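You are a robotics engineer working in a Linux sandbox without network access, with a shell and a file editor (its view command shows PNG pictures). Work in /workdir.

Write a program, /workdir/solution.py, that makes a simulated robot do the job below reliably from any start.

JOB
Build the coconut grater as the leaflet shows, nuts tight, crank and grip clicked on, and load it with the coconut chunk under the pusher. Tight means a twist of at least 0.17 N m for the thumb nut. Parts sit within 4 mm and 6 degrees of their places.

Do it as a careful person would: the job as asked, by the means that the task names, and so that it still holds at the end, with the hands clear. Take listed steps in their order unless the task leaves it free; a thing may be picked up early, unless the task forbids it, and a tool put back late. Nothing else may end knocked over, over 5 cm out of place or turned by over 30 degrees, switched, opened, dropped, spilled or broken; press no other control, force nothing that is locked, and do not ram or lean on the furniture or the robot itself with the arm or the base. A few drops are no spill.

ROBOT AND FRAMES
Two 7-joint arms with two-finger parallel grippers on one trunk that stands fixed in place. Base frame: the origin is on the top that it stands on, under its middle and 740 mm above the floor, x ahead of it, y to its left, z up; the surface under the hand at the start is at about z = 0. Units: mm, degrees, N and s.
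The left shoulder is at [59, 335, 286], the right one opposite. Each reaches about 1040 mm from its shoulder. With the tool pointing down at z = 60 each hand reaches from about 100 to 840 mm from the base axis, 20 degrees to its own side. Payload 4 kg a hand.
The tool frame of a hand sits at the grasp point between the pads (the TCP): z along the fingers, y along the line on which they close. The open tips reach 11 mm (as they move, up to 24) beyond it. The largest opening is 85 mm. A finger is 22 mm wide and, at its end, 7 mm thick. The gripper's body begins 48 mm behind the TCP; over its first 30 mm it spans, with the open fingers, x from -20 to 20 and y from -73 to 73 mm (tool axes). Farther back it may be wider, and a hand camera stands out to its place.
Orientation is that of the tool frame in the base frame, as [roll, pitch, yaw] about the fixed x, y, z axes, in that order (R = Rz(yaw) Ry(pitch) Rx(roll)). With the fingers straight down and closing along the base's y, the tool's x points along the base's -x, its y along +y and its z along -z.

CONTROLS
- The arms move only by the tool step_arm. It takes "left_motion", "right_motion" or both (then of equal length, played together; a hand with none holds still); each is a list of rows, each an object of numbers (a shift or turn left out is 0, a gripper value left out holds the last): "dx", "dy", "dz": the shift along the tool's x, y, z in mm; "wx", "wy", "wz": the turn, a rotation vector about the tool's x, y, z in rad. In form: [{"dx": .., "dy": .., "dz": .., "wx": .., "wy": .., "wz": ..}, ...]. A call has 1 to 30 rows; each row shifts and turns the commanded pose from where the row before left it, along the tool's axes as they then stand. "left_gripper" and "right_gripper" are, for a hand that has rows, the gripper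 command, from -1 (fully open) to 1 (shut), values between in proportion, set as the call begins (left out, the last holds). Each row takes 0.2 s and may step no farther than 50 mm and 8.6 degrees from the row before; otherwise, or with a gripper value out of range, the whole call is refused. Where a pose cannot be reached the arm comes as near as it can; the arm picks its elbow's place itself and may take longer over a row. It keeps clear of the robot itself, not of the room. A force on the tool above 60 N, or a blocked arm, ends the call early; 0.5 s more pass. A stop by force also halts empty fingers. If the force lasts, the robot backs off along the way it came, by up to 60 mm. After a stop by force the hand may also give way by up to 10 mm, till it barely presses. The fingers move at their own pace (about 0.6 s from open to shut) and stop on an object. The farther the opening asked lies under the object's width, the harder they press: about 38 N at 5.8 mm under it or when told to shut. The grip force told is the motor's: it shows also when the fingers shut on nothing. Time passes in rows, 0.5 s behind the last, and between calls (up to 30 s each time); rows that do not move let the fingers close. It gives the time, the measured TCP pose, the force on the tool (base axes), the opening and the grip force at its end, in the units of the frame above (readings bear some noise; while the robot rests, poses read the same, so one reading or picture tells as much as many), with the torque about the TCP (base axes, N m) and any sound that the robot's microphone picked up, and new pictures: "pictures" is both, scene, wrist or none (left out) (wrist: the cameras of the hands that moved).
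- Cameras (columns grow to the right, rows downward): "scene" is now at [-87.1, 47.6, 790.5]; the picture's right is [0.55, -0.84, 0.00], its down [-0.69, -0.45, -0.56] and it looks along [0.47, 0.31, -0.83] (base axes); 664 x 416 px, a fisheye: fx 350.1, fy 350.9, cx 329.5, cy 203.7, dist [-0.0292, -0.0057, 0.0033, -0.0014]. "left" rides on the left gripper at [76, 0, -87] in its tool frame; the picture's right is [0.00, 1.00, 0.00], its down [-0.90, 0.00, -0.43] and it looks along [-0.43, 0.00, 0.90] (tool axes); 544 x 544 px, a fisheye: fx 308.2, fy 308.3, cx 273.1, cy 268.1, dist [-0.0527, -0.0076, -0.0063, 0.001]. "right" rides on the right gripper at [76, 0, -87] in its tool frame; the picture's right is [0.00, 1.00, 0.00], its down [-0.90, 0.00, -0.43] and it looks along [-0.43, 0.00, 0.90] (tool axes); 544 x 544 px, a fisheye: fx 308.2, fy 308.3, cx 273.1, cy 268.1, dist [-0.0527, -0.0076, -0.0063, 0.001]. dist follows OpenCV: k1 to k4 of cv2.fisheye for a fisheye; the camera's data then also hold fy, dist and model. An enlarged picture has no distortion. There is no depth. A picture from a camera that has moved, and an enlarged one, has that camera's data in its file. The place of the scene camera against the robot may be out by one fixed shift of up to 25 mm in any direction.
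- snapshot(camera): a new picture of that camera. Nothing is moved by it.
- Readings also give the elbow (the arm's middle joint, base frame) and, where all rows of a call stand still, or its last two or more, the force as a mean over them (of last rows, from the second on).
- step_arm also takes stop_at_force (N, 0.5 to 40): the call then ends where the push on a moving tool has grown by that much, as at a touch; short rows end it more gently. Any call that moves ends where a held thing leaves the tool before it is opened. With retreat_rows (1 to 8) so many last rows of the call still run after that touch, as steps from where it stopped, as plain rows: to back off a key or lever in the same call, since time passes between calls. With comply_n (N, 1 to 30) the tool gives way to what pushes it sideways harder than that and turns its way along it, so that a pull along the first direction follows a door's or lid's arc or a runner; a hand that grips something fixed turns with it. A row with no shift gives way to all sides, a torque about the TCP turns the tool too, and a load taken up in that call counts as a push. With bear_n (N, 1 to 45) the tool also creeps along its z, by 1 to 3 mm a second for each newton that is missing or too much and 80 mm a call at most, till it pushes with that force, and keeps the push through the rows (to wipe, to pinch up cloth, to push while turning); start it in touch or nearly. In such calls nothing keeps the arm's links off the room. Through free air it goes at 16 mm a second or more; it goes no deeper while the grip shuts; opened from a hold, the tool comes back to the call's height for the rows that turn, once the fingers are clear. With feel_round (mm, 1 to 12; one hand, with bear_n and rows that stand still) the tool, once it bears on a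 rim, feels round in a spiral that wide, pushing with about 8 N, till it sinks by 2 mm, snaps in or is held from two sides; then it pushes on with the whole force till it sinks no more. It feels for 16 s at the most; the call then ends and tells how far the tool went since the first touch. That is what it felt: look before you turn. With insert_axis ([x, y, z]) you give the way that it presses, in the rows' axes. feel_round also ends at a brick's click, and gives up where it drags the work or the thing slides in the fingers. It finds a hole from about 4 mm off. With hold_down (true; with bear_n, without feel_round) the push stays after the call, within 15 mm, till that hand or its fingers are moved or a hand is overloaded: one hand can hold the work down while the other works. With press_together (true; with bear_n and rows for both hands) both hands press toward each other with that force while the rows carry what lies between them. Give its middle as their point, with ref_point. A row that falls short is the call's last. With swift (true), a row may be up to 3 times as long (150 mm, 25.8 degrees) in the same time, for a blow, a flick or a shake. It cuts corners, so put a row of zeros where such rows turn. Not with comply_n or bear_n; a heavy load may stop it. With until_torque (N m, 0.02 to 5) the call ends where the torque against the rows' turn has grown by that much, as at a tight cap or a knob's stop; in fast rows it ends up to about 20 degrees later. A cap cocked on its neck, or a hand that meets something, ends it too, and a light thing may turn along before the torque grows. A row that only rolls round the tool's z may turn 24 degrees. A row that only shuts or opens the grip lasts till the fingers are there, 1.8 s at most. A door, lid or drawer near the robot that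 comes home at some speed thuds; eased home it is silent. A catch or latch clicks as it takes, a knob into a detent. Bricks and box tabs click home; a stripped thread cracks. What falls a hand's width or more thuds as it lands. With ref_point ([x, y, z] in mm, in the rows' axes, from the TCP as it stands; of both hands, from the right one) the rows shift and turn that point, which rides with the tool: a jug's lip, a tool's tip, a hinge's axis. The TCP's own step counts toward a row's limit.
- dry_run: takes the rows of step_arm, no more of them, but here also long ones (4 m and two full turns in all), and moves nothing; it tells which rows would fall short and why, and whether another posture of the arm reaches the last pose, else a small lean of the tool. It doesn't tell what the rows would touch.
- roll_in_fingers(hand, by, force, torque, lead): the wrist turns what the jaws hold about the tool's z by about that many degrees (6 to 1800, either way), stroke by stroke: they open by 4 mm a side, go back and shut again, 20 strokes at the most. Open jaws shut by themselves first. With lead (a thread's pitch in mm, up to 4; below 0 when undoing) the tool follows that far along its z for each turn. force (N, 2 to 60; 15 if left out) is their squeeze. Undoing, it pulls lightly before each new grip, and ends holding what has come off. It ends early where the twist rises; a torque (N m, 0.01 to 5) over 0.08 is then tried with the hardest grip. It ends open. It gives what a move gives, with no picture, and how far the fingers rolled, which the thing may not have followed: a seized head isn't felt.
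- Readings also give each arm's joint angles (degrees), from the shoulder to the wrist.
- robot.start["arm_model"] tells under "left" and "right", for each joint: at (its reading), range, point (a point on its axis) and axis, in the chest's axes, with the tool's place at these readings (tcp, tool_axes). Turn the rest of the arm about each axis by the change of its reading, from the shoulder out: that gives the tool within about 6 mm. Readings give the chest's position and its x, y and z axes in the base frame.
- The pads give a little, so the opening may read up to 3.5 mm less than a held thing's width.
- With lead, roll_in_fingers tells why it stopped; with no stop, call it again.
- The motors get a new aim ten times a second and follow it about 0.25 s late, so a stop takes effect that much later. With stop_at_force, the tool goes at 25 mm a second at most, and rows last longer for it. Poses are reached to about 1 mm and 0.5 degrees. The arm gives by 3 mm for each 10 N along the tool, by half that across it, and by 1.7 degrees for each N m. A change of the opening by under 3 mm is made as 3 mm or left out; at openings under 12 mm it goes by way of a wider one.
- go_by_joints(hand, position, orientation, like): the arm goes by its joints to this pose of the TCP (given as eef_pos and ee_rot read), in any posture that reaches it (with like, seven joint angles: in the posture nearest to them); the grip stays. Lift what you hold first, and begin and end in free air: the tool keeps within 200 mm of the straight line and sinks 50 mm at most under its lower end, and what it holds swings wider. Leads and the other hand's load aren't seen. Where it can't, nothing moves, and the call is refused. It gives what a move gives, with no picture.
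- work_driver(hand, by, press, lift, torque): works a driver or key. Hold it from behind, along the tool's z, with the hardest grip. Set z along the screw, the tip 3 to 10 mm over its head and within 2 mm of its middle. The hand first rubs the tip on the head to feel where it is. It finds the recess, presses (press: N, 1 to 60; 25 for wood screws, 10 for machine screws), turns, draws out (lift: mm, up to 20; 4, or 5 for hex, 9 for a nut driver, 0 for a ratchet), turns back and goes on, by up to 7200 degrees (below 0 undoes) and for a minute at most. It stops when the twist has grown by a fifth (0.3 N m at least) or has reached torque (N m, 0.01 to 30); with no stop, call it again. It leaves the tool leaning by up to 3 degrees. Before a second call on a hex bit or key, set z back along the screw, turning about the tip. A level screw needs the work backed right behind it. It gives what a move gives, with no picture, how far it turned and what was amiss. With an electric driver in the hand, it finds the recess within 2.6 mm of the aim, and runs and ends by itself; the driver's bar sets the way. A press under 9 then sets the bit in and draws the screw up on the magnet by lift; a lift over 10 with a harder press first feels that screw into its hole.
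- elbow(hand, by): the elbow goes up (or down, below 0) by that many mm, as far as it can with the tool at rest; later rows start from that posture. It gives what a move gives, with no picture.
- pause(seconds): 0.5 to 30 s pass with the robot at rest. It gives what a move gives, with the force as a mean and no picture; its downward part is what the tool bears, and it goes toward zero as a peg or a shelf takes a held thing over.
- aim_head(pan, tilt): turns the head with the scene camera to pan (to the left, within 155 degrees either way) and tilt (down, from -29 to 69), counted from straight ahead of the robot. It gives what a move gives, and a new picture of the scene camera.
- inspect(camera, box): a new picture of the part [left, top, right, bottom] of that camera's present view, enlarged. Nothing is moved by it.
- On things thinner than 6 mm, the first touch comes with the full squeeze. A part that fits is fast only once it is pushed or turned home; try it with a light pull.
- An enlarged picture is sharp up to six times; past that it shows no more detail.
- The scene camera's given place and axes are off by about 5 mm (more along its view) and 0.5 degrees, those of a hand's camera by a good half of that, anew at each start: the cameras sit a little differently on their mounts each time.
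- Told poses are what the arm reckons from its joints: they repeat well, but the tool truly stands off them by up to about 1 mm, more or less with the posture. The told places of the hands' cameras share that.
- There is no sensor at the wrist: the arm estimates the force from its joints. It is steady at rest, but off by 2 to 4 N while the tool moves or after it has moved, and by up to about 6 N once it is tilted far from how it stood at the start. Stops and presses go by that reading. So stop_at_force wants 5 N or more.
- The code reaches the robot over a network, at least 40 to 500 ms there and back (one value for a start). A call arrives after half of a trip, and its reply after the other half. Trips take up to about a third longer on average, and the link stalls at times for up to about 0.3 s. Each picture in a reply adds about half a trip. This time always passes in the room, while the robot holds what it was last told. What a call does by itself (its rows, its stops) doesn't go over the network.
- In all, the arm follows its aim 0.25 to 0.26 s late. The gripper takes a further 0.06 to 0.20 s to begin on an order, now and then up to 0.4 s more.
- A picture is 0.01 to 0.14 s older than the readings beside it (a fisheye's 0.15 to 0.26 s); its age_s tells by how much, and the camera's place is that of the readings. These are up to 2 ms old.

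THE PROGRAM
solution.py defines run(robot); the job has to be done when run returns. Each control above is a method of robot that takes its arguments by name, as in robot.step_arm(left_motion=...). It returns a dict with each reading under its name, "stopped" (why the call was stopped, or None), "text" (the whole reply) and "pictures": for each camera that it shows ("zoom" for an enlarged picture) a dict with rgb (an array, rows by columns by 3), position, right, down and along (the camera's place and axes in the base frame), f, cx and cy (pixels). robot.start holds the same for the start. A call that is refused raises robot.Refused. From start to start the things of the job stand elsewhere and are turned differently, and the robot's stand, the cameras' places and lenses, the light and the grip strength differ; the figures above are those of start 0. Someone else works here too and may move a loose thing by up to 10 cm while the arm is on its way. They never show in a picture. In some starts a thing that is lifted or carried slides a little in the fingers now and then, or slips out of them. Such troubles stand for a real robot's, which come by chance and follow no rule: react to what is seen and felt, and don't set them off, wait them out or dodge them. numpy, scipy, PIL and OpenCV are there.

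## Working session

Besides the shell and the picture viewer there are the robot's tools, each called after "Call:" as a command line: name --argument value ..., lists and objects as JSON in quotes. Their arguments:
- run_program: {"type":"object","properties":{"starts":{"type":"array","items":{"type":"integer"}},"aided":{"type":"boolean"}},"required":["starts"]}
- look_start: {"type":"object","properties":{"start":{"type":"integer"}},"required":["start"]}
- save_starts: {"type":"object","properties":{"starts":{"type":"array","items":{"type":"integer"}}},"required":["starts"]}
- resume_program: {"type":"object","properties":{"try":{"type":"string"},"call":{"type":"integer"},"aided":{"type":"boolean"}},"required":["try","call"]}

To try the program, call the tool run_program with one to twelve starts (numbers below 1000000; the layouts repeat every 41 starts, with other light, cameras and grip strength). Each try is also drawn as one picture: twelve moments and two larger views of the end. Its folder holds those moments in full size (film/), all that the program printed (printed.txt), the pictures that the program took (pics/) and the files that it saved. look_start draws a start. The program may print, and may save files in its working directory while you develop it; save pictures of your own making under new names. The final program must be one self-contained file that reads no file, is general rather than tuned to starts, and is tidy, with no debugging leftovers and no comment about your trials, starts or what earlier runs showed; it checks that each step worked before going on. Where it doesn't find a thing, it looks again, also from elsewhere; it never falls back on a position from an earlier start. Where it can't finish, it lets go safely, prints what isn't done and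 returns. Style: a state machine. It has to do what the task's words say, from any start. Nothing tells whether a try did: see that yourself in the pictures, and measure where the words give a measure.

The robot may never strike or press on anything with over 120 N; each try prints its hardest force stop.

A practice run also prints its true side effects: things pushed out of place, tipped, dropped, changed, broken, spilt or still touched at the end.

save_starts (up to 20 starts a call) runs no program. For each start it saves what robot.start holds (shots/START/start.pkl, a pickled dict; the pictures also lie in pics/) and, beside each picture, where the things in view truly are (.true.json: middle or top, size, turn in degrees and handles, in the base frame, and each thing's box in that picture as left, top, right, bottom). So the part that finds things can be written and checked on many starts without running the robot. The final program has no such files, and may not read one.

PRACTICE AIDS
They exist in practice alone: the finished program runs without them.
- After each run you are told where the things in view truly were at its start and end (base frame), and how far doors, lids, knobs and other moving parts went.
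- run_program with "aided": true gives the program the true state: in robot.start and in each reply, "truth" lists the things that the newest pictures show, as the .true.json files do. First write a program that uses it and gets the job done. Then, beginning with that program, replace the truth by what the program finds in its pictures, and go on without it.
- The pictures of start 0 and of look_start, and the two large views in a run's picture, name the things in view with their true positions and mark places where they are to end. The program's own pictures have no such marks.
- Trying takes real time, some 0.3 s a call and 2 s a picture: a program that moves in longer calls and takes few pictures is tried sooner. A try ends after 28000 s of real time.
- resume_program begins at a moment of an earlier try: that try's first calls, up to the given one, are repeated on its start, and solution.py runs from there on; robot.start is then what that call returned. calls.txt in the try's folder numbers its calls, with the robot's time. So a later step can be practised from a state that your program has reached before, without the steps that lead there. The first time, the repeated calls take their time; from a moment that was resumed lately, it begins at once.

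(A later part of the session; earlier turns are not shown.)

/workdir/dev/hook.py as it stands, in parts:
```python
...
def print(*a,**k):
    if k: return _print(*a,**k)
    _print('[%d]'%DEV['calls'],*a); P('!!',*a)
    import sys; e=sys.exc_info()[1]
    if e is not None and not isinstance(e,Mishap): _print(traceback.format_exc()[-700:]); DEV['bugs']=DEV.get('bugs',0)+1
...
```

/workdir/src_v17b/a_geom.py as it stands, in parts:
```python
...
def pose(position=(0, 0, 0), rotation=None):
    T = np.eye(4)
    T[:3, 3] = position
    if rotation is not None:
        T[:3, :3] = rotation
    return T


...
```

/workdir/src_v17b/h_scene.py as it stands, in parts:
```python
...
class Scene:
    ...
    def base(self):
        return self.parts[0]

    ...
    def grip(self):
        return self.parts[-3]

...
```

```bash
cd /workdir; grep -v "^$" runs/063_start99/log.txt | grep -v " lag \[" | cut -c1-260 | tail -42; grep -h "audit" runs/058*/log.txt | cut -c1-330; cat dev/t60.py
```

```text
[661 1415s]   locate group 0.72 d[-0.  -0.2  0. ] r[ 0.2 -0.3 -0.5]  #6
[661 1415s]   locate group 0.74 d[0.1 0.1 0. ] r[-0.3  0.2 -0.3]  #7
[661 1415s]   locate group 0.78 d[-0.5  0.   0.1] r[-0.2 -0.  -0.5]  #8
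[661 1415s]   locate hood 0.75 d[ 0.7 -0.1  0. ] r[-0.   0.1 -0.1] err[-1.  -0.6 -1.4] y-94.0 t0 #9
[661 1415s] INSERT pusher 
[664 1422s] T in (0, 0, 8) tool [0.4 0.3 8. ] F [ 0.5 -0.1 -0.6]  hood [-0.4  0.7  1.5] y-1 t0 chunk [-2.9 -3.1] y0 t12 pusher [ 0.8 -0.  50. ] t1
[666 1424s] T corner (-2, -2, 6) tool [-1.4 -1.7  5.6] F [ 1.7 -0.3 -0.6]  hood [-0.4  0.7  1.5] y-1 t0 chunk [-3.9 -3.2] y0 t12 pusher [-1.1 -2.1 48. ] t1
[668 1426s] T down (-2, -2, 4) tool [-1.4 -1.2  4.4] F [ 1.7 -0.4  0.4]  hood [-0.4  0.7  1.5] y-1 t0 chunk [-3.9 -3.2] y1 t10 pusher [-1.1 -1.1 46. ] t1
[670 1428s] T down (-2, -2, 3) tool [-1.6 -1.3  3.5] F [ 1.4 -0.3  0.8]  hood [-0.4  0.7  1.5] y-1 t0 chunk [-3.8 -4.2] y1 t4 pusher [-1.1 -1.1 45. ] t1
[672 1430s] T down (-2, -2, 2) tool [-1.5 -1.2  3. ] F [ 1.1 -0.6  1.5]  hood [-0.4  0.7  1.5] y-1 t0 chunk [-3.9 -3.2] y1 t0 pusher [-1.1 -1.1 44. ] t1
[674 1431s] T down (-2, -2, 1) tool [-2.  -1.   2.8] F [ 1.5 -0.4  3.3]  hood [-0.4  0.7  1.5] y-1 t0 chunk [-3.9 -3.2] y1 t0 pusher [-2.1 -1.2 44. ] t1
[676 1433s] T down (-2, -2, 0) tool [-2.5 -1.   2.6] F [ 1.7 -0.5  4.5]  hood [-1.4  0.6  1.5] y-1 t0 chunk [-3.9 -3.2] y1 t1 pusher [-1.1 -1.1 44. ] t1
[678 1435s] T sweep y (-2, 3, 0) tool [-3.   2.4  2.5] F [ 1.  -1.4  4.8]  hood [-1.5  2.6  1.5] y-1 t1 chunk [-3.9 -2.2] y1 t1 pusher [-2.2 -0.2 44. ] t1
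[680 1437s] T more (-2, 5, 0) tool [-2.8  4.7  2.4] F [ 1.1 -1.9  4.8]  hood [-1.5  3.6  1.5] y-1 t1 chunk [-4.  -0.2] y1 t1 pusher [-1.3  1.9 44. ] t1
[682 1440s] T sweep x (3, 3, 0) tool [1.3 2.8 2.7] F [-0.3 -1.2  3.8]  hood [1.5 1.8 1.5] y-1 t1 chunk [-3.  -0.1] y2 t0 pusher [-0.3  1.9 44. ] t1
[684 1442s] T more (5, 3, 0) tool [3.2 2.8 2.9] F [-0.7 -0.9  4.4]  hood [2.5 1.8 1.5] y-1 t1 chunk [-2.  -0.1] y1 t1 pusher [-0.3  1.9 45. ] t1
[686 1444s] T mid (1.5, 1.5, 0) tool [0.3 2.1 2.7] F [0.5 0.3 4.1]  hood [-0.5  1.7  1.5] y-1 t0 chunk [-1.9 -1.1] y2 t0 pusher [ 0.8  1.  44. ] t1
[688 1447s] T back (-3, -3, 0) tool [-2.4 -1.6  2.8] F [2.2 0.9 3. ]  hood [-1.4  0.6  1.5] y-1 t0 chunk [-2.9 -3.1] y1 t1 pusher [-1.1 -2.1 44. ] t1
[690 1450s] T up (-2, -2, 6) tool [-2.2 -2.5  6.3] F [ 1.7  0.3 -0.3]  hood [-1.4 -0.4  1.5] y-1 t1 chunk [-1.8 -4.1] y1 t6 pusher [-1.1 -2.1 48. ] t1
[692 1453s] T down hard (-2, -2, -2) tool [-3.  -1.7  2.6] F [0.9 0.  5.2]  hood [-1.4  0.6  1.5] y-1 t0 chunk [-2.8 -4.1] y2 t1 pusher [-2.1 -2.2 44. ] t1
[694 1456s] T sweep (4, 4, -2) tool [1.4 2.2 2.8] F [-1.2 -1.6  5.1]  hood [1.5 1.8 1.5] y-1 t1 chunk [-1.9 -1.1] y1 t0 pusher [-1.2  0.9 44. ] t1
[696 1459s] T up (2, 2, 6) tool [1.6 2.2 6.8] F [-0.2 -0.6 -0.6]  hood [0.5 1.7 1.5] y-1 t1 chunk [-0.8 -4. ] y1 t10 pusher [ 0.8  1.  48. ] t1
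[698 1462s] T corner (-2, -2, 6) tool [-1.7 -1.8  6. ] F [ 1.1  0.3 -1.1]  hood [-0.4  0.7  1.5] y-1 t0 chunk [-1.8 -4.1] y1 t11 pusher [-2.1 -2.2 48. ] t1
[700 1464s] T down light (-2, -2, 1) tool [-2.1 -1.9  2.5] F [ 1.9 -0.4  1.3]  hood [-1.4  0.6  1.5] y-1 t0 chunk [-0.8 -5. ] y3 t0 pusher [-1.1 -2.1 44. ] t1
[702 1467s] T sweep (4, 4, 1) tool [2.5 2.8 3. ] F [-0.7 -2.5  2.1]  hood [1.5 1.8 1.5] y-1 t1 chunk [ 0.1 -3. ] y3 t1 pusher [ 0.7  2.  44. ] t1
[704 1469s] T press (3, 3, 0) tool [1.7 2.3 2.8] F [-0.6 -1.9  2.1]  hood [0.5 1.7 1.5] y-1 t1 chunk [ 0.1 -3. ] y3 t0 pusher [ 0.8  1.  44. ] t1
[706 1472s] T up (2, 2, 6) tool [1.6 2.6 7. ] F [-0.  -1.3 -0.8]  hood [0.5 1.7 1.5] y-1 t1 chunk [ 0.2 -4. ] y2 t5 pusher [ 0.8  1.  48. ] t1
[708 1475s] T corner (-2, -2, 6) tool [-2.5 -1.1  6.8] F [ 1.2  0.3 -0.3]  hood [-1.4  0.6  1.5] y-1 t0 chunk [ 0.2 -4. ] y2 t5 pusher [-1.1 -1.1 48. ] t1
[710 1477s] T down (-2, -2, 2.5) tool [-2.5 -0.9  3.1] F [ 1.   0.1 -0.1]  hood [-1.4  0.6  1.5] y-1 t0 chunk [ 0.2 -4. ] y3 t1 pusher [-1.1 -1.1 44. ] t1
[712 1480s] T slant (4, 4, 0) tool [2.9 4.4 3.1] F [-0.2 -1.3  3.8]  hood [2.5 3.8 1.5] y-1 t1 chunk [ 0.1 -3. ] y2 t1 pusher [-0.2  0.9 45. ] t1
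[714 1482s] T mid (1.2, 1.2, 0) tool [0.6 2.3 2.5] F [-0.3 -0.3  4.1]  hood [-0.5  1.7  1.5] y-1 t0 chunk [ 1.1 -2.9] y2 t0 pusher [ 0.8  1.  44. ] t1
[714 1482s] RELEASE pusher 
[718 1489s] VERIFY pusher 
[719 1489s]   locate group 0.64 d[0.1 0.1 0. ] r[ 0.2 -0.  -0.3]  #10
[719 1489s]   locate group 0.59 d[0.3 0.2 0.1] r[-0.2 -0.  -0.3]  #11
[719 1489s]   locate group 0.61 d[0.2 0.  0.1] r[-0.1  0.  -0.6]  #12
[719 1489s]   locate pusher 0.78 d[-0.4 -1.2  2.3] r[ 0.3 -3.   0.2] err[-1.5 -0.6  0.8] y86.0 t3 #13
[719 1489s] CHOOSE  
[719 1489s] FINISH pusher 
[721 1500s] !! The grater is built and loaded.
[721 1500s] end; cpu 3 s
[722 1500s] audit bowl[1,0,0] y38 t0 post[0,0,0] y0 t0 pin[1,-1,0] y0 t3 cradle[0,0,0] y0 t0 drum[2,1,1] y87 t90 hood[0,0,1] y-1 t0 nut[0,0,1] y-136 t0 nut[0,0,1] y-81 t0 crank[2,-1,1] y-93 t90 grip[2,-2,2] y90 t90 chunk[1,-4,0] y2 t3 pusher[1,-2,1] y179 t3
[831 1689s] audit bowl[0,1,0] y-129 t0 post[0,0,0] y-180 t0 pin[1,-1,0] y0 t3 cradle[-1,0,0] y0 t0 drum[-1,0,1] y-89 t91 hood[0,-1,1] y0 t0 nut[0,0,1] y58 t0 nut[-1,0,1] y-9 t0 crank[-1,-1,0] y-131 t91 grip[-2,-1,1] y-65 t91 chunk[-1,4,1] y-175 t1 pusher[1,-1,1] y0 t1
[689 1578s] audit bowl[1,0,0] y-20 t0 post[0,0,1] y-180 t0 pin[1,-1,0] y1 t3 cradle[0,0,0] y0 t0 drum[1,0,1] y91 t90 hood[1,0,1] y0 t0 nut[1,1,1] y-72 t0 nut[0,1,1] y-88 t0 crank[2,3,1] y96 t90 grip[1,4,1] y-89 t90 chunk[-1,-3,1] y89 t1 pusher[3,2,1] y-90 t1
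[746 1624s] audit bowl[1,-1,0] y3 t0 post[0,0,1] y-180 t0 pin[1,-2,0] y-1 t3 cradle[0,0,0] y0 t0 drum[-1,0,1] y-90 t90 hood[0,0,1] y0 t0 nut[0,0,1] y21 t0 nut[0,0,1] y-23 t0 crank[0,-1,1] y-95 t90 grip[-1,-1,2] y90 t90 chunk[-4,0,0] y0 t1 pusher[0,-1,1] y-90 t1
[641 1337s] audit bowl[0,2,0] y-180 t0 post[0,1,0] y0 t0 pin[1,-2,0] y0 t3 cradle[-1,0,0] y0 t0 drum[-3,0,1] y-91 t90 hood[-1,0,1] y-1 t0 nut[-1,1,1] y83 t0 nut[0,1,1] y-17 t0 crank[-2,1,0] y104 t90 grip[-2,1,1] y89 t90 chunk[-4,4,0] y-95 t2 pusher[0,2,1] y-91 t2
[812 1721s] audit bowl[0,-1,0] y-143 t0 post[0,0,0] y-180 t0 pin[1,-2,0] y0 t3 cradle[-1,0,0] y0 t0 drum[1,1,1] y-90 t91 hood[0,0,1] y0 t0 nut[0,0,1] y-150 t0 nut[0,0,1] y-168 t0 crank[1,0,0] y-148 t91 grip[0,0,0] y87 t91 chunk ? pusher ?
[665 1303s] audit bowl[0,0,0] y32 t0 post[0,1,1] y-180 t0 pin[1,-1,0] y-1 t3 cradle[-1,1,0] y0 t0 drum[0,0,1] y-89 t91 hood[-1,0,1] y0 t0 nut[-1,1,1] y-118 t0 nut[-1,1,1] y93 t0 crank[0,1,0] y-179 t91 grip[-1,1,1] y88 t91 chunk[-4,2,1] y91 t3 pusher[-1,2,1] y90 t3
[670 1273s] audit bowl[1,0,0] y-2 t0 post[0,1,0] y0 t0 pin[1,-1,0] y2 t3 cradle[-1,1,0] y0 t0 drum[2,1,1] y91 t91 hood[0,0,1] y0 t0 nut[0,1,1] y-158 t0 nut[-1,1,1] y42 t0 crank[1,0,0] y-124 t91 grip[1,0,1] y89 t91 chunk[0,-3,0] y6 t5 pusher[1,-2,1] y90 t5
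[634 1355s] audit bowl[2,1,0] y30 t0 post[1,0,1] y0 t0 pin[1,-1,0] y0 t3 cradle[0,0,0] y0 t0 drum[2,1,1] y90 t90 hood[0,0,1] y0 t0 nut[0,1,1] y141 t0 nut[0,1,1] y-45 t0 crank[2,1,0] y151 t90 grip[1,2,1] y-89 t90 chunk[0,-3,0] y-90 t5 pusher[1,-2,1] y90 t5
[685 1295s] audit bowl[1,1,0] y-105 t0 post[0,1,0] y0 t0 pin[0,-1,0] y0 t3 cradle[-1,1,0] y0 t0 drum[2,1,1] y90 t90 hood[0,1,1] y0 t0 nut[-1,1,1] y125 t0 nut[-1,1,1] y-5 t0 crank[2,0,1] y-136 t90 grip[2,1,1] y90 t90 chunk[1,3,0] y88 t1 pusher[1,2,1] y-89 t1
[699 1455s] audit bowl[1,-2,0] y-82 t0 post[0,0,0] y-180 t0 pin[0,-1,0] y-1 t3 cradle[0,-1,0] y0 t0 drum[0,-1,1] y-90 t90 hood[0,-1,1] y0 t0 nut[0,-1,1] y83 t0 nut[0,-1,1] y-18 t0 crank[1,-1,1] y119 t90 grip[1,0,1] y88 t90 chunk[3,-6,0] y92 t1 pusher[1,-3,1] y90 t1
[675 1301s] audit bowl[-1,1,0] y108 t0 post[-1,1,0] y0 t0 pin[0,-1,0] y1 t3 cradle[-1,1,0] y0 t0 drum[-2,1,1] y-89 t90 hood[0,0,1] y0 t0 nut[-1,1,1] y-79 t0 nut[-2,1,1] y-46 t0 crank[-2,2,0] y97 t90 grip[-2,3,1] y-89 t90 chunk[-4,0,0] y-94 t1 pusher[-1,-1,1] y90 t1
[671 1441s] audit bowl[1,0,0] y38 t0 post[0,-1,0] y0 t0 pin[1,-1,0] y0 t3 cradle[0,0,0] y0 t0 drum[2,-1,1] y-87 t90 hood[0,-1,1] y-1 t0 nut[0,0,1] y-136 t0 nut[0,0,1] y-81 t0 crank[2,-1,1] y94 t90 grip[2,-1,2] y89 t90 chunk[-3,-6,1] y1 t1 pusher[1,-1,1] y179 t1
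import re,glob,numpy as np
def vec(s): return np.array([float(v) for v in re.findall(r'-?\d+\.?\d*',s)])
for d in sorted(glob.glob('runs/05[268]_start*')):
    L=open(d+'/log.txt').read().split('\n')
    ks=[k for k,l in enumerate(L) if 'ALIGN coconut' in l]
    if not ks: continue
    L=L[ks[-1]:]
    try:
        z=vec(L[0].split('[')[-1])
        c=next(l for l in L if 'locate chunk' in l); ce=vec(re.search(r'err\[(.*?)\]',c)[1]); ct=re.search(r' t(\d+)',c)[1]; cy=float(re.search(r' y(-?[\d.]+)',c)[1])
        h=[l for l in L[:12] if 'locate hood' in l][-1]; he=vec(re.search(r'err\[(.*?)\]',h)[1]); hy=float(re.search(r' y(-?[\d.]+)',h)[1])
        lag=vec(re.search(r'lag (\[.*?\])',[l for l in L[:14] if 'lag' in l][-1])[1])
        st=next(l for l in L if 'step' in l); gf=st.split()[-1]
        v=next(k for k,l in enumerate(L) if 'VERIFY coconut' in l)
        f=[l for l in L[v:v+22] if 'locate chunk' in l][-1]; fd=vec(re.search(r'd\[(.*?)\]',f)[1]); fe=vec(re.search(r'err\[(.*?)\]',f)[1]); ft=re.search(r' t(\d+)',f)[1]; fy=float(re.search(r' y(-?[\d.]+)',f)[1])
        a=np.radians(hy); R=np.array([[np.cos(a),np.sin(a)],[-np.sin(a),np.cos(a)]])
        aim=R@(lag-ce+he)[:2]; land=R@(fd-fe+he)[:2]
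        w=lambda x:(x+45)%90-45
        au=re.search(r'chunk.*',[l for l in L if 'audit' in l][-1])[0]
        print(d[5:].replace('_start',' '),'lean',(R@z[:2]).round(1),'F',gf,'held t',ct,'y%d'%w(cy-hy),'aim',aim.round(1),'land',land.round(1),'t',ft,'y%d'%w(fy-hy),'|',au.split(' pusher')[0][5:])
    except Exception as e: print(d,'--',repr(e)[:40])
```

```bash
cd /workdir; cat src/j_body.py | sed -n 1,223p; grep -n "'hood'" -A16 src/c_parts.py | head -40
```

```text
# ----------------------------------------------------------------------------
# The two arms moving about, and looking for the parts.
# ----------------------------------------------------------------------------

class Body:
    def __init__(self, robot, scene):
        self.link, self.scene = Link(robot), scene
        self.arms = [Arm(self.link, side) for side in ('left', 'right')]

    def other(self, arm):
        return self.arms[arm is self.arms[0]]

    def travel(self, arm, joints):
        """Takes the arm to a posture, if there is a way; after a refusal in other legs, and farther from the other arm."""
        other = self.other(arm)
        for attempt in range(3):
            if np.abs(arm.joints - joints).max() < 0.01:
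                return True
            solids = self.scene.around() + self.scene.built() + arm_solids(other, other.joints, margin=35 * attempt)
            way = route(arm, arm.joints, joints, solids)
            if way is None and self.edge_away(arm, solids):
                way = route(arm, arm.joints, joints, solids)
            if way is None:
                return False
            if all(arm.go(posture, attempt) for posture in way):
                return True
            if other.resting and np.array_equal(arm.balked, joints) and joints is not arm.rest:
                arm.shunned.append(arm.tool_at(joints))
                return False
        return False

    def edge_away(self, arm, solids):
        """Moves a hemmed-in hand a short straight way to where it has more room; tells whether it did."""
        ends = steps_off(arm.tool, 70)
        here = room_toward(arm, arm.tool[None], solids)[0]
        room = np.where(room_toward(arm, ends, solids) > min(here, 5) - 1, room_toward(arm, ends, solids, 0.8), -np.inf)
        if not room.max() > here + 5:
            return False
        arm.feel(ends[room.argmax()], 15)
        return True

    def park(self, arm):
        return arm.resting or self.travel(arm, arm.rest)

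    def park_both(self):
        return all([self.park(arm) for arm in self.arms + self.arms[:1]][1:])

    def reach(self, arm, joints):
        """Parks the other arm and takes this one to a posture, by way of its own rest if need be."""
        if arm.shuns(arm.tool_at(joints)) or not (self.park(self.other(arm)) or self.park_both()):
            return False
        if self.travel(arm, joints):
            return True
        return not (arm.resting or arm.shuns(arm.tool_at(joints))) and self.park(arm) and self.travel(arm, joints)

    def see(self, target, distance, slants):
        """Brings a hand's camera to where it sees a point from about one of the slants; gives that arm."""
        solids, choices = self.scene.around() + self.scene.built(), []
        for arm in self.arms:
            other = self.other(arm)
            tools, prices = vantages(arm, target, distance, slants)
            prices = prices + crowding(room_for(np.stack([tools, tools], 1), arm.spheres(), solids) - 5, 20)
            found = postures(arm, tools[:, None], prices, solids + arm_solids(other, other.rest), 200)
            totals = found.price + effort(arm.joints[None], found.first)[0] + (0 if other.resting else 1)
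            choices += [(totals[k], arm, found.first[k]) for k in np.argsort(totals)[:3]]
        return next((arm for _, arm, joints in sorted(choices, key=lambda c: c[0]) if self.reach(arm, joints)), None)


class Scout:
    """Finds the parts on the table."""

    FAIR, SURE = 0.66, 0.92

    def __init__(self, body, scene):
        self.body, self.scene = body, scene
        self.sightings = []

    def overview(self, arm):
        other = self.body.other(arm)
        return Overview(arm.look_wide(), (STAND + arm_solids(other, other.joints)).hulls())

    def look_over(self, target, distance, slant, all_rests=False):
        """Looks for the missing parts round a point, enlarging each thing that is not yet known."""
        scene = self.scene
        arm = self.body.see(target, distance, [slant])
        if arm is None:
            return None
        overview, tried = self.overview(arm), []
        kinds = dict.fromkeys(scene.appearance(part) for part in scene.parts if part.lost)
        wanted = [(kind, rest) for kind in kinds for rest in kind.rests[:None if all_rests else kind.usual]]
        for _ in range(20):
            known = [part.corners() for part in scene.parts if part.known] + \
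                    [apply(s.pose, s.kind.shape.corners) for s in self.sightings if s.merit > self.SURE]
            blob = next((b for b in overview.blobs(scene.area, known) if np.linalg.norm(b.mean(0) - target) < 0.57 * distance
                         and all(np.linalg.norm(b.mean(0) - middle) > 6 for middle in tried)), None)
            if blob is None:
                break
            tried.append(blob.mean(0))
            self.examine(arm, blob, wanted)
        return overview

    def look_over_plate(self, slant):
        """Looks whether a missing part has fallen on the base's plate or into the bowl."""
        scene = self.scene
        arm = self.body.see(scene.base.middle, 340, [slant])
        if arm is None:
            return
        view = arm.look(scene.base.corners())
        known = [apply(part.pose, piece.vertices) for part in scene.parts[1:] if part.known
                 for piece in part.kind.shape.pieces if len(piece.vertices)]
        wanted = [(part.kind, rest) for part in scene.parts if part.lost for rest in part.kind.rests]
        for blob in plate_blobs(view, scene.base.pose, known) + [apply(scene.bowl.target, BOWL_FLOOR)] * scene.bowl.fitted:
            self.examine(arm, blob, wanted)

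    def examine(self, arm, blob, wanted):
        view = arm.look(np.concatenate([blob + 14 * level(angle) for angle in range(0, 360, 90)]))
        sighting = recognise(view, blob, wanted)
        if sighting and self.scene.base.known:
            sighting = self.bettered(self.scene.screened(view, about=sighting.middle), sighting)
        if sighting and sighting.merit > self.FAIR:
            self.sightings.append(sighting)

    def bettered(self, view, sighting, part=None):
        """A poor sighting, put right if its part leans on the grater or on another part."""
        if not 0.3 < sighting.merit < self.SURE:
            return sighting
        supports = self.scene.solids(lambda p: p.known and p is not part)
        tried = [prop_up(view, replace(sighting, pose=T), supports) for T in (sighting.pose, *sighting.rivals[:2])]
        return max([sighting] + tried, key=lambda s: s.merit)

    def look_at_seat(self, part):
        """Looks whether a missing part has stayed on its seat or on the way there; tells whether it has."""
        kind, seat = part.kind, part.target
        poses = [moved(seat, -part.inward * back) for back in np.arange(0, min(part.travel, 30) + 3, 6)]
        if abs(part.inward @ seat[:3, 2]) < 0.5:
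            poses += [seat @ shift(0, 0, along) for along in (-24, -16, -8, 8, 16, 24)]
        for slant in (Z, *(part.host.pose[:3, :3] @ unit((0.5, side, 1.3)) for side in (1, -1))):
            arm = self.body.see(apply(seat, kind.shape.middle), 290, [slant])
            if arm is None:
                continue
            view = arm.look(np.concatenate([part.corners(T) for T in poses]))
            view = self.scene.screened(view, about=seat[:3, 3])
            T, score = max((locate([view], kind.shape, T, (1.5, 1.5, 2, 3, 3, 0 if kind.turned else 3), T) for T in poses),
                           key=lambda result: result[1])
            if merit_of(view, kind, T, score) > 0.8:
                home = gap(T, seat)[0] < part.slack and angle_between(T[:3, 2], seat[:3, 2]) < 5
                part.pose, part.lost, part.fitted = T, False, home and part.fastening in ('rests', 'drops', 'slides')
                return True
        return False

    def map_round(self, part):
        """Looks from all sides, low down, how much room the clutter really leaves round a part."""
        scene, overviews = self.scene, []
        for way in range(0, 360, 45):
            arm = self.body.see(part.middle + 20 * Z, 400, [apply(turn(level(way), 45), Z)])
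            if arm and all(np.linalg.norm((arm.tool @ arm.camera)[:3, 3] - o.view.eye) > 90 for o in overviews):
                overviews.append(self.overview(arm))
        near = np.linalg.norm(GRID[::3, ::3] - part.middle, axis=2) < 220
        scene.heights = np.where(near, np.minimum(scene.heights, ceilings(overviews, scene.area)), scene.heights)
        scene.sort_clutter(part.middle)

    def assign(self):
        """Takes the best sightings for the missing parts; tells whether there was any.

        A part that has fallen may lie against the grater, or where it has knocked another part away.
        """
        scene, found = self.scene, False
        for sighting in sorted(self.sightings, key=lambda s: 0.3 * s.propped - s.merit):
            part = next((p for p in scene.parts if p.lost and p.kind.label == sighting.kind.label), None)
            if part is None:
                continue
            decoys = [decoy for decoy in scene.decoys if decoy.kind is part.kind and sighting.clashes(decoy)]
            ousted = [p for p in scene.parts if p.known and sighting.clashes(p)]
            fallen = part.trace is not None and all(p.kind is not part.kind for p in ousted)
            if (fallen or not ousted) and (sighting.merit > self.SURE or not decoys + ousted):
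                for p in ousted:
                    if not p.fitted and np.linalg.norm(sighting.middle - part.trace) > 8:
                        p.lost, p.trace = True, p.middle
                self.sightings.remove(sighting)
                scene.decoys = [decoy for decoy in scene.decoys if decoy not in decoys]
                part.rivals, part.propped = sighting.rivals, sighting.propped
                part.doubtful = bool(sighting.merit < self.SURE or part.rivals or part.propped or part.kind.twin or part is scene.base)
                scene.move(part, sighting.pose)
                part.lost = part.checked = part.mapped = False
                found = True
        if found:
            scene.sort_clutter()
        return found

    def study(self, part):
        """Looks closely, and aslant, whether a part is what it was taken for and which way round it lies."""
        kind, poses = self.scene.appearance(part), [part.pose, *part.rivals]
        slants = [apply(turn(level(a), 38 if part.rivals else 25), Z) for a in range(0, 360, 90)]
        if kind.twin:
            slants = unit(kind.twin[1]) @ part.pose[:3, :3].T
        merit, votes, views = 0.0, 0.0, []

        def refined(T):
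            found, score = locate([view], kind.shape, T, on_table(kind, T, 4, 5))
            sighting = Sighting(kind, found if score > 0.6 * kind.par else T, merit_of(view, kind, found, score))
            return sighting if part.trace is None or part is self.scene.base else self.bettered(view, sighting, part)

        for _ in range(3 if kind.twin else 2):
            arm = self.body.see(part.middle, 250 + 0.8 * kind.shape.radius, slants)
            if arm is None:
                return True
            view = arm.look(np.concatenate([apply(T, kind.shape.corners) for T in poses]))
            view = self.scene.screened(view, *self.scene.group(part))
            pair = [max(map(refined, poses), key=lambda sighting: sighting.merit)]
            if kind.twin:
                pair.append(refined(pair[0].pose @ kind.twin[0]))
            votes += preference(view, kind, pair[0].pose, pair[1].pose) if kind.twin else 100
            merit, poses = max(merit, *(sighting.merit for sighting in pair)), [pair[0].pose]
            part.propped |= pair[0].propped
            views.append(view)
            if merit > 0.85 and abs(votes) > 20 and len(views) > part.propped:
                break
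            slants = [s for s in slants if angle_between(s, view.eye - part.middle) > 30] or slants
        found = pair[0 if votes > 0 else 1].pose
        self.scene.move(part, locate(views, kind.shape, found, (2, 2, 3, 4, 4, 4))[0] if part.propped else found)
        return merit > 0.75


243:        'hood': Kind(
244-            'feed hood', [('green', 0)], 0.72,
245-            Shape([housing(0, 1), tube(17.2, 20.7, 24, 77.8, 4),
246-                   *(block((-12.1, min(29 * s, 66.1 * s), 0.2), (12.1, max(29 * s, 66.1 * s), 7.8), 0.8) for s in both),
247-                   *(mark((0, s * 56, 7.8), Z, 3.7) for s in both)]),
248-            [box((-28, -32, 0), (28, 32, 18)), box((-28, -26, 18), (28, 26, 32)), box((-21, -21, 32), (21, 21, 78)),
249-             box((-12, -66, 0), (12, 66, 8))], about_z(1),
250-            [g for closing in (X, Y) for g in grasps((0, 0, 62), -Z, closing, 41.5, 12, leans)
251-             + all_round((0, 0, 52), closing, 41.5, step=45)] + all_round((0, 0, 22), X, 56, 9, 45),
252-            [-Z, Z, *(np.multiply(down, (s, s, 1)) for down in (X, (0.99, 0, 0.16), (0, 0.84, 0.54)) for s in both)],
253-            twin=(turn(Z, 180), ends)),
254-        'nut': Kind(
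255-            'thumb nut', [('brass', 0)], 0.88,
256-            Shape([lathe([(3.3, 0), (8, 0), (8, 12.8), (12.4, 12.8), (12.4, 23.7), (4.3, 23.7), (3.3, 22.7), (3.3, 0)])]),
257-            [rod(8, 0, 12.6), rod(12.4, 12.6, 24)], about_z(12),
258-            grasps((0, 0, 18), -Z, X, 24, 8)[:1] + all_round((0, 0, 18), X, 24, 5)[::2] + all_round((0, 0, 12), Z, 24, 3, 360, 2)
259-            + grasps((0, 0, 2.8), Z, X, 16, 9.2, (45,), 18, fitting=False),
```

```bash
cd /workdir; ls dev | tr '\n' ' '; echo; cat dev/meas.py; cat dev/lg.sh; ls runs/058_start99/ | tail -30 | tr '\n' ' '
```

```text
base.py build.py common.py crankviews.pkl dims.pkl dims.py dims2.pkl e1.py e10.py e11.py e12.py e13.py e14.py e15.py e16.py e17.py e2.py e20.py e21.py e22.py e23.py e24.py e25.py e26.py e27.py e28.py e29.py e3.py e30.py e31.py e32.py e33.py e4.py e5.py e6.py e7.py e8.py e9.py ed.py fake.py fit2.py fitdims.py fitfinger.py hook.py k_job_old.txt kin.py layouts.py lg.sh load.py load2.py meas.py models.py ortho.py sheet.py solution_053.py solution_060.py states.py t1.py t10.py t11.py t12.py t13.py t14.py t15.py t16.py t17.py t18.py t19.py t2.py t20.py t21.py t22.py t23.py t24.py t25.py t26.py t27.py t28.py t3.py t30.py t31.py t32.py t33.py t34.py t35.py t36.py t37.py t38.py t39.py t4.py t40.py t41.py t42.py t43.py t44.py t45.py t46.py t47.py t48.py t5.py t50.py t51.py t52.py t53.py t54.py t55.py t56.py t57.py t58.py t59.py t6.py t60.py t61.py t62.py t63.py t64.py t65.py t66.py t67.py t68.py t69.py t7.py t70.py t71.py t72.py t73.py t74.py t75.py t76.py t77.py t78.py t79.py t8.py t80.py t81.py t82.py t9.py truth.py util.py 
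# usage: python3 dev/meas.py file   (lines: start: truly-at-end text)
import re,sys,numpy as np
for line in open(sys.argv[1]):
    s,rest=line.split(':',1)
    it=[(n.strip(),np.array(eval(p)),float(t)) for n,p,t in re.findall(r'([a-z ]+) middle (\[[^\]]*\]), turned (-?[\d.]+)',rest)]
    b=it[0]; a=np.radians(b[2]); R=np.array([[np.cos(a),np.sin(a)],[-np.sin(a),np.cos(a)]])
    print(s,' '.join('%s(%.0f,%.0f,%.0f)'%(n.split()[-1][:5],*(R@(p-b[1])[:2]),p[2]) for n,p,t in it[1:]))
#!/bin/bash
# lg.sh run start from to
awk -v a=$3 -v b=$4 '{c=substr($1,2)+0; if(c>=a&&c<=b) print}' /workdir/runs/$(printf %03d $1)_start$2/log.txt | sed -e 's/np.float64//g' -e 's/  */ /g' -e "s/stopped in row \([0-9]*\) ([a-z]* hand): /stop\1 /" -e 's/the force on the tool changed by as much as was asked.*/force/' | cut -c1-${5:-170}
state_0540_TURN_CRANK.pkl state_0555_CHOOSE.pkl state_0560_GRASP.pkl state_0568_CARRY.pkl state_0578_CHOOSE.pkl state_0580_GRASP.pkl state_0588_CARRY.pkl state_0590_STEADY.pkl state_0597_ALIGN.pkl state_0602_INSERT.pkl state_0604_CLICK.pkl state_0613_RELEASE.pkl state_0620_VERIFY.pkl state_0621_CHOOSE.pkl state_0623_GRASP.pkl state_0631_CARRY.pkl state_0634_ALIGN.pkl state_0637_INSERT.pkl state_0639_RELEASE.pkl state_0643_VERIFY.pkl state_0644_CHOOSE.pkl state_0646_GRASP.pkl state_0654_CARRY.pkl state_0658_ALIGN.pkl state_0661_INSERT.pkl state_0663_RELEASE.pkl state_0667_VERIFY.pkl state_0668_CHOOSE.pkl state_0668_FINISH.pkl state_0670_DONE.pkl 
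```

```bash
cd /workdir; cat > dev/t83.py <<'E'
# true grip offset (base frame y) through the last states, against what the program believed
import glob,pickle,zlib,io,sys,numpy as np
class Any:
    def __init__(s,*a,**k): pass
class Up(pickle.Unpickler):
    def persistent_load(s,k):
        k=eval(k); return type(k[1],(Any,),{}) if k[0]=='cls' else k
def load(f): return Up(io.BytesIO(zlib.decompress(open(f,'rb').read()))).load()
def tr(d,n):
    t=[t for t in d['readings'].get('truth',[]) if t['name'].endswith(n)]; return t[0] if t else None
for d in sorted(glob.glob(sys.argv[1])):
    fs=sorted(glob.glob(d+'/state_*.pkl'))[-26:]; out=[]; B=None
    for f in fs:
        try: s=load(f)
        except Exception as e: out.append(repr(e)[:30]); continue
        parts=s['job']['scene'].parts; grip=parts[-3]
        b=tr(s,'base')
        if b: B=b
        if not grip.fitted or not any(k in f for k in('CHOOSE','INSERT','DONE')) or B is None: continue
        a=np.radians(B['yaw']); ey=np.array([-np.sin(a),np.cos(a),0]); g=tr(s,'grip'); h=tr(s,'hood')
        crank=parts[-4]; base=parts[0]
        ideal=base.pose@parts[2].seat@parts[4].seat@parts[5].seat@crank.seat
        L=np.linalg.inv(ideal)@crank.pose; sw=np.degrees(np.arctan2(L[1,0],L[0,0]))
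        out.append('%s%s:%s/%s/%.1f'%(f.split('_')[-1][:2],''.join('cp'[k] for k in(0,1) if parts[-2+k].fitted),'%.1f'%((np.array(g['centre'])-B['centre'])@ey) if g else '-','%.1f'%((np.array(h['centre'])-B['centre'])@ey) if h else '-',sw))
    print(d[5:].replace('_start',' '),' '.join(out))
E
python3 dev/t83.py 'runs/05[68]_start*'
```

```text
056 107 CH:-0.2/-1.0/0.4 CH:-0.2/-1.0/0.4 CH:-0.2/-1.0/0.4 IN:-0.2/-1.0/-0.1 CHc:0.7/-1.0/0.2 INc:0.7/-1.0/-0.2 CHcp:0.7/-1.0/0.1 DOcp:0.7/-1.0/0.1
056 82 CH:0.0/-0.3/-0.2 IN:0.0/-0.3/-0.2 CHc:0.0/-0.3/-0.1 INc:0.0/-0.3/-0.0 CHcp:0.0/-0.3/-0.2 DOcp:0.0/-0.3/-0.2
056 83 IN:-2.1/0.5/-2.3 CHc:-1.1/0.5/-2.4 CHc:-1.1/0.5/-2.4 CHc:-1.1/0.5/-2.4 CHc:-1.1/0.5/-2.4 CHc:-1.1/0.5/-2.4 CHc:-1.1/0.5/-2.4 CHc:-1.1/0.5/-2.4 DOc:-1.1/0.5/-2.4
056 84 CH:2.0/1.4/0.2 IN:2.0/1.4/0.2 CHc:2.0/1.4/0.1 INc:2.0/1.4/0.1 CHcp:2.1/1.4/0.1 DOcp:2.1/1.4/0.1
056 86 CH:0.9/1.2/-0.4 IN:0.9/1.2/-0.3 CHc:0.9/1.3/-0.6 INc:0.9/1.3/-0.6 CHcp:1.0/1.3/-1.2 DOcp:1.0/1.3/-1.2
056 88 CH:-1.2/-0.1/0.0 IN:-1.2/-0.1/0.4 CHc:-1.1/-0.1/0.2 INc:-1.1/-0.1/0.2 CHcp:-1.2/-0.1/0.7 DOcp:-1.2/-0.1/0.7
056 89 CH:-0.0/-0.6/0.4 IN:-0.0/-0.6/0.4 CHc:0.0/-0.6/0.6 INc:0.0/-0.6/0.3 CHcp:0.0/-0.6/0.6 DOcp:0.0/-0.6/0.6
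056 90 CH:-1.0/-0.0/-0.1 IN:-1.0/-0.0/0.1 CHc:-1.0/-0.0/0.2 INc:-1.0/-0.0/-0.3 CHcp:-1.0/-0.0/-0.5 DOcp:-1.0/-0.0/-0.5
056 91 CH:4.7/1.0/1.6 IN:4.7/1.0/1.5 CHc:4.3/1.0/0.9 INc:4.3/1.0/1.4 CHcp:3.9/1.0/1.3 DOcp:3.9/1.0/1.3
056 93 CH:-6.0/-0.0/-0.0 CH:-6.0/-0.0/-0.0 CH:-6.0/-0.0/-0.0 IN:-6.0/-0.0/0.4 CHc:-6.0/-0.0/0.5 INc:-6.0/-0.0/0.4 CHcp:-5.0/-0.0/-1.2 DOcp:-5.0/-0.0/-1.2
056 94 CH:0.0/0.7/0.1 IN:0.0/0.7/-0.1 CHc:1.0/0.7/-0.1 INc:1.0/0.7/-0.4 CHcp:1.0/0.7/-0.8 DOcp:1.0/0.7/-0.8
056 96 CH:-2.3/0.0/-0.1 IN:-2.3/0.0/0.4 CHc:-2.3/0.0/0.4 CHc:-2.3/0.0/0.4 CHc:-2.3/0.0/0.4 INc:-2.3/0.0/0.6 CHcp:-2.3/0.0/0.3 DOcp:-2.3/0.0/0.3
058 100 CH:-1.0/-0.7/-0.5 IN:-1.0/-0.7/-0.5 CHc:-1.0/-0.7/-0.2 INc:-1.0/-0.7/-0.4 CHcp:-1.0/-0.7/-0.1 DOcp:-1.0/-0.7/-0.1
058 101 CH:3.7/-0.0/1.4 IN:3.7/-0.0/1.5 CHc:3.7/-0.0/1.4 INc:3.7/-0.0/1.5 CHcp:3.7/-0.0/0.7 DOcp:3.7/-0.0/0.7
058 102 CH:-1.0/-0.1/-0.1 CH:-1.0/-0.1/-0.1 CH:-1.0/-0.1/-0.1 CH:-1.0/-0.1/-0.1 IN:-1.0/-0.1/-0.3 CHc:-1.0/-0.1/-0.3 INc:-1.0/-0.1/-0.3 CHcp:-1.0/-0.1/-0.4 DOcp:-1.0/-0.1/-0.4
058 103 CH:0.9/-0.5/0.7 IN:0.9/-0.5/0.6 CHc:0.9/0.5/0.7 INc:0.9/0.5/0.3 CHcp:0.9/0.5/0.1 DOcp:0.9/0.5/0.1
058 104 CH:0.0/0.4/-0.8 CH:0.0/0.4/-0.8 DO:0.0/0.4/-0.8
058 105 CH:1.0/-0.0/1.6 IN:1.0/-0.0/1.7 CHc:1.0/-0.0/1.9 INc:1.0/-0.0/1.6 CHcp:1.0/-0.0/1.8 DOcp:1.0/-0.0/1.8
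058 106 CH:0.9/-0.4/-0.2 IN:0.9/-0.4/0.0 CHc:0.9/-0.4/0.0 INc:0.9/-0.4/0.6 CHcp:-0.1/-0.4/0.3 DOcp:-0.1/-0.4/0.3
058 108 CH:1.8/0.5/0.0 IN:1.8/0.5/-0.0 CHc:1.8/0.5/0.1 INc:1.8/0.5/0.4 CHcp:1.8/0.5/0.7 DOcp:1.8/0.5/0.7
058 109 CH:-0.1/0.6/-0.8 IN:-0.1/0.6/-0.8 CHc:-0.1/0.6/-0.4 INc:-0.1/0.6/-0.8 CHcp:0.9/0.6/-1.2 DOcp:0.9/0.6/-1.2
058 112 CH:-1.0/-1.3/-0.4 IN:-1.0/-1.3/0.4 CHc:-1.0/-1.3/0.4 INc:-1.0/-1.3/0.4 CHcp:-0.0/-1.3/1.2 DOcp:-0.0/-1.3/1.2
058 98 CH:3.0/-0.0/1.0 IN:3.0/-0.0/0.3 CHc:3.0/-0.0/0.3 INc:3.0/-0.0/0.4 CHcp:3.0/-0.0/0.4 DOcp:3.0/-0.0/0.4
058 99 CH:0.2/-0.9/1.6 IN:0.2/-0.9/1.9 CHc:-0.8/-0.9/1.7 INc:-0.8/-0.9/1.7 CHcp:-0.8/-0.9/2.0 DOcp:-0.8/-0.9/2.0
```

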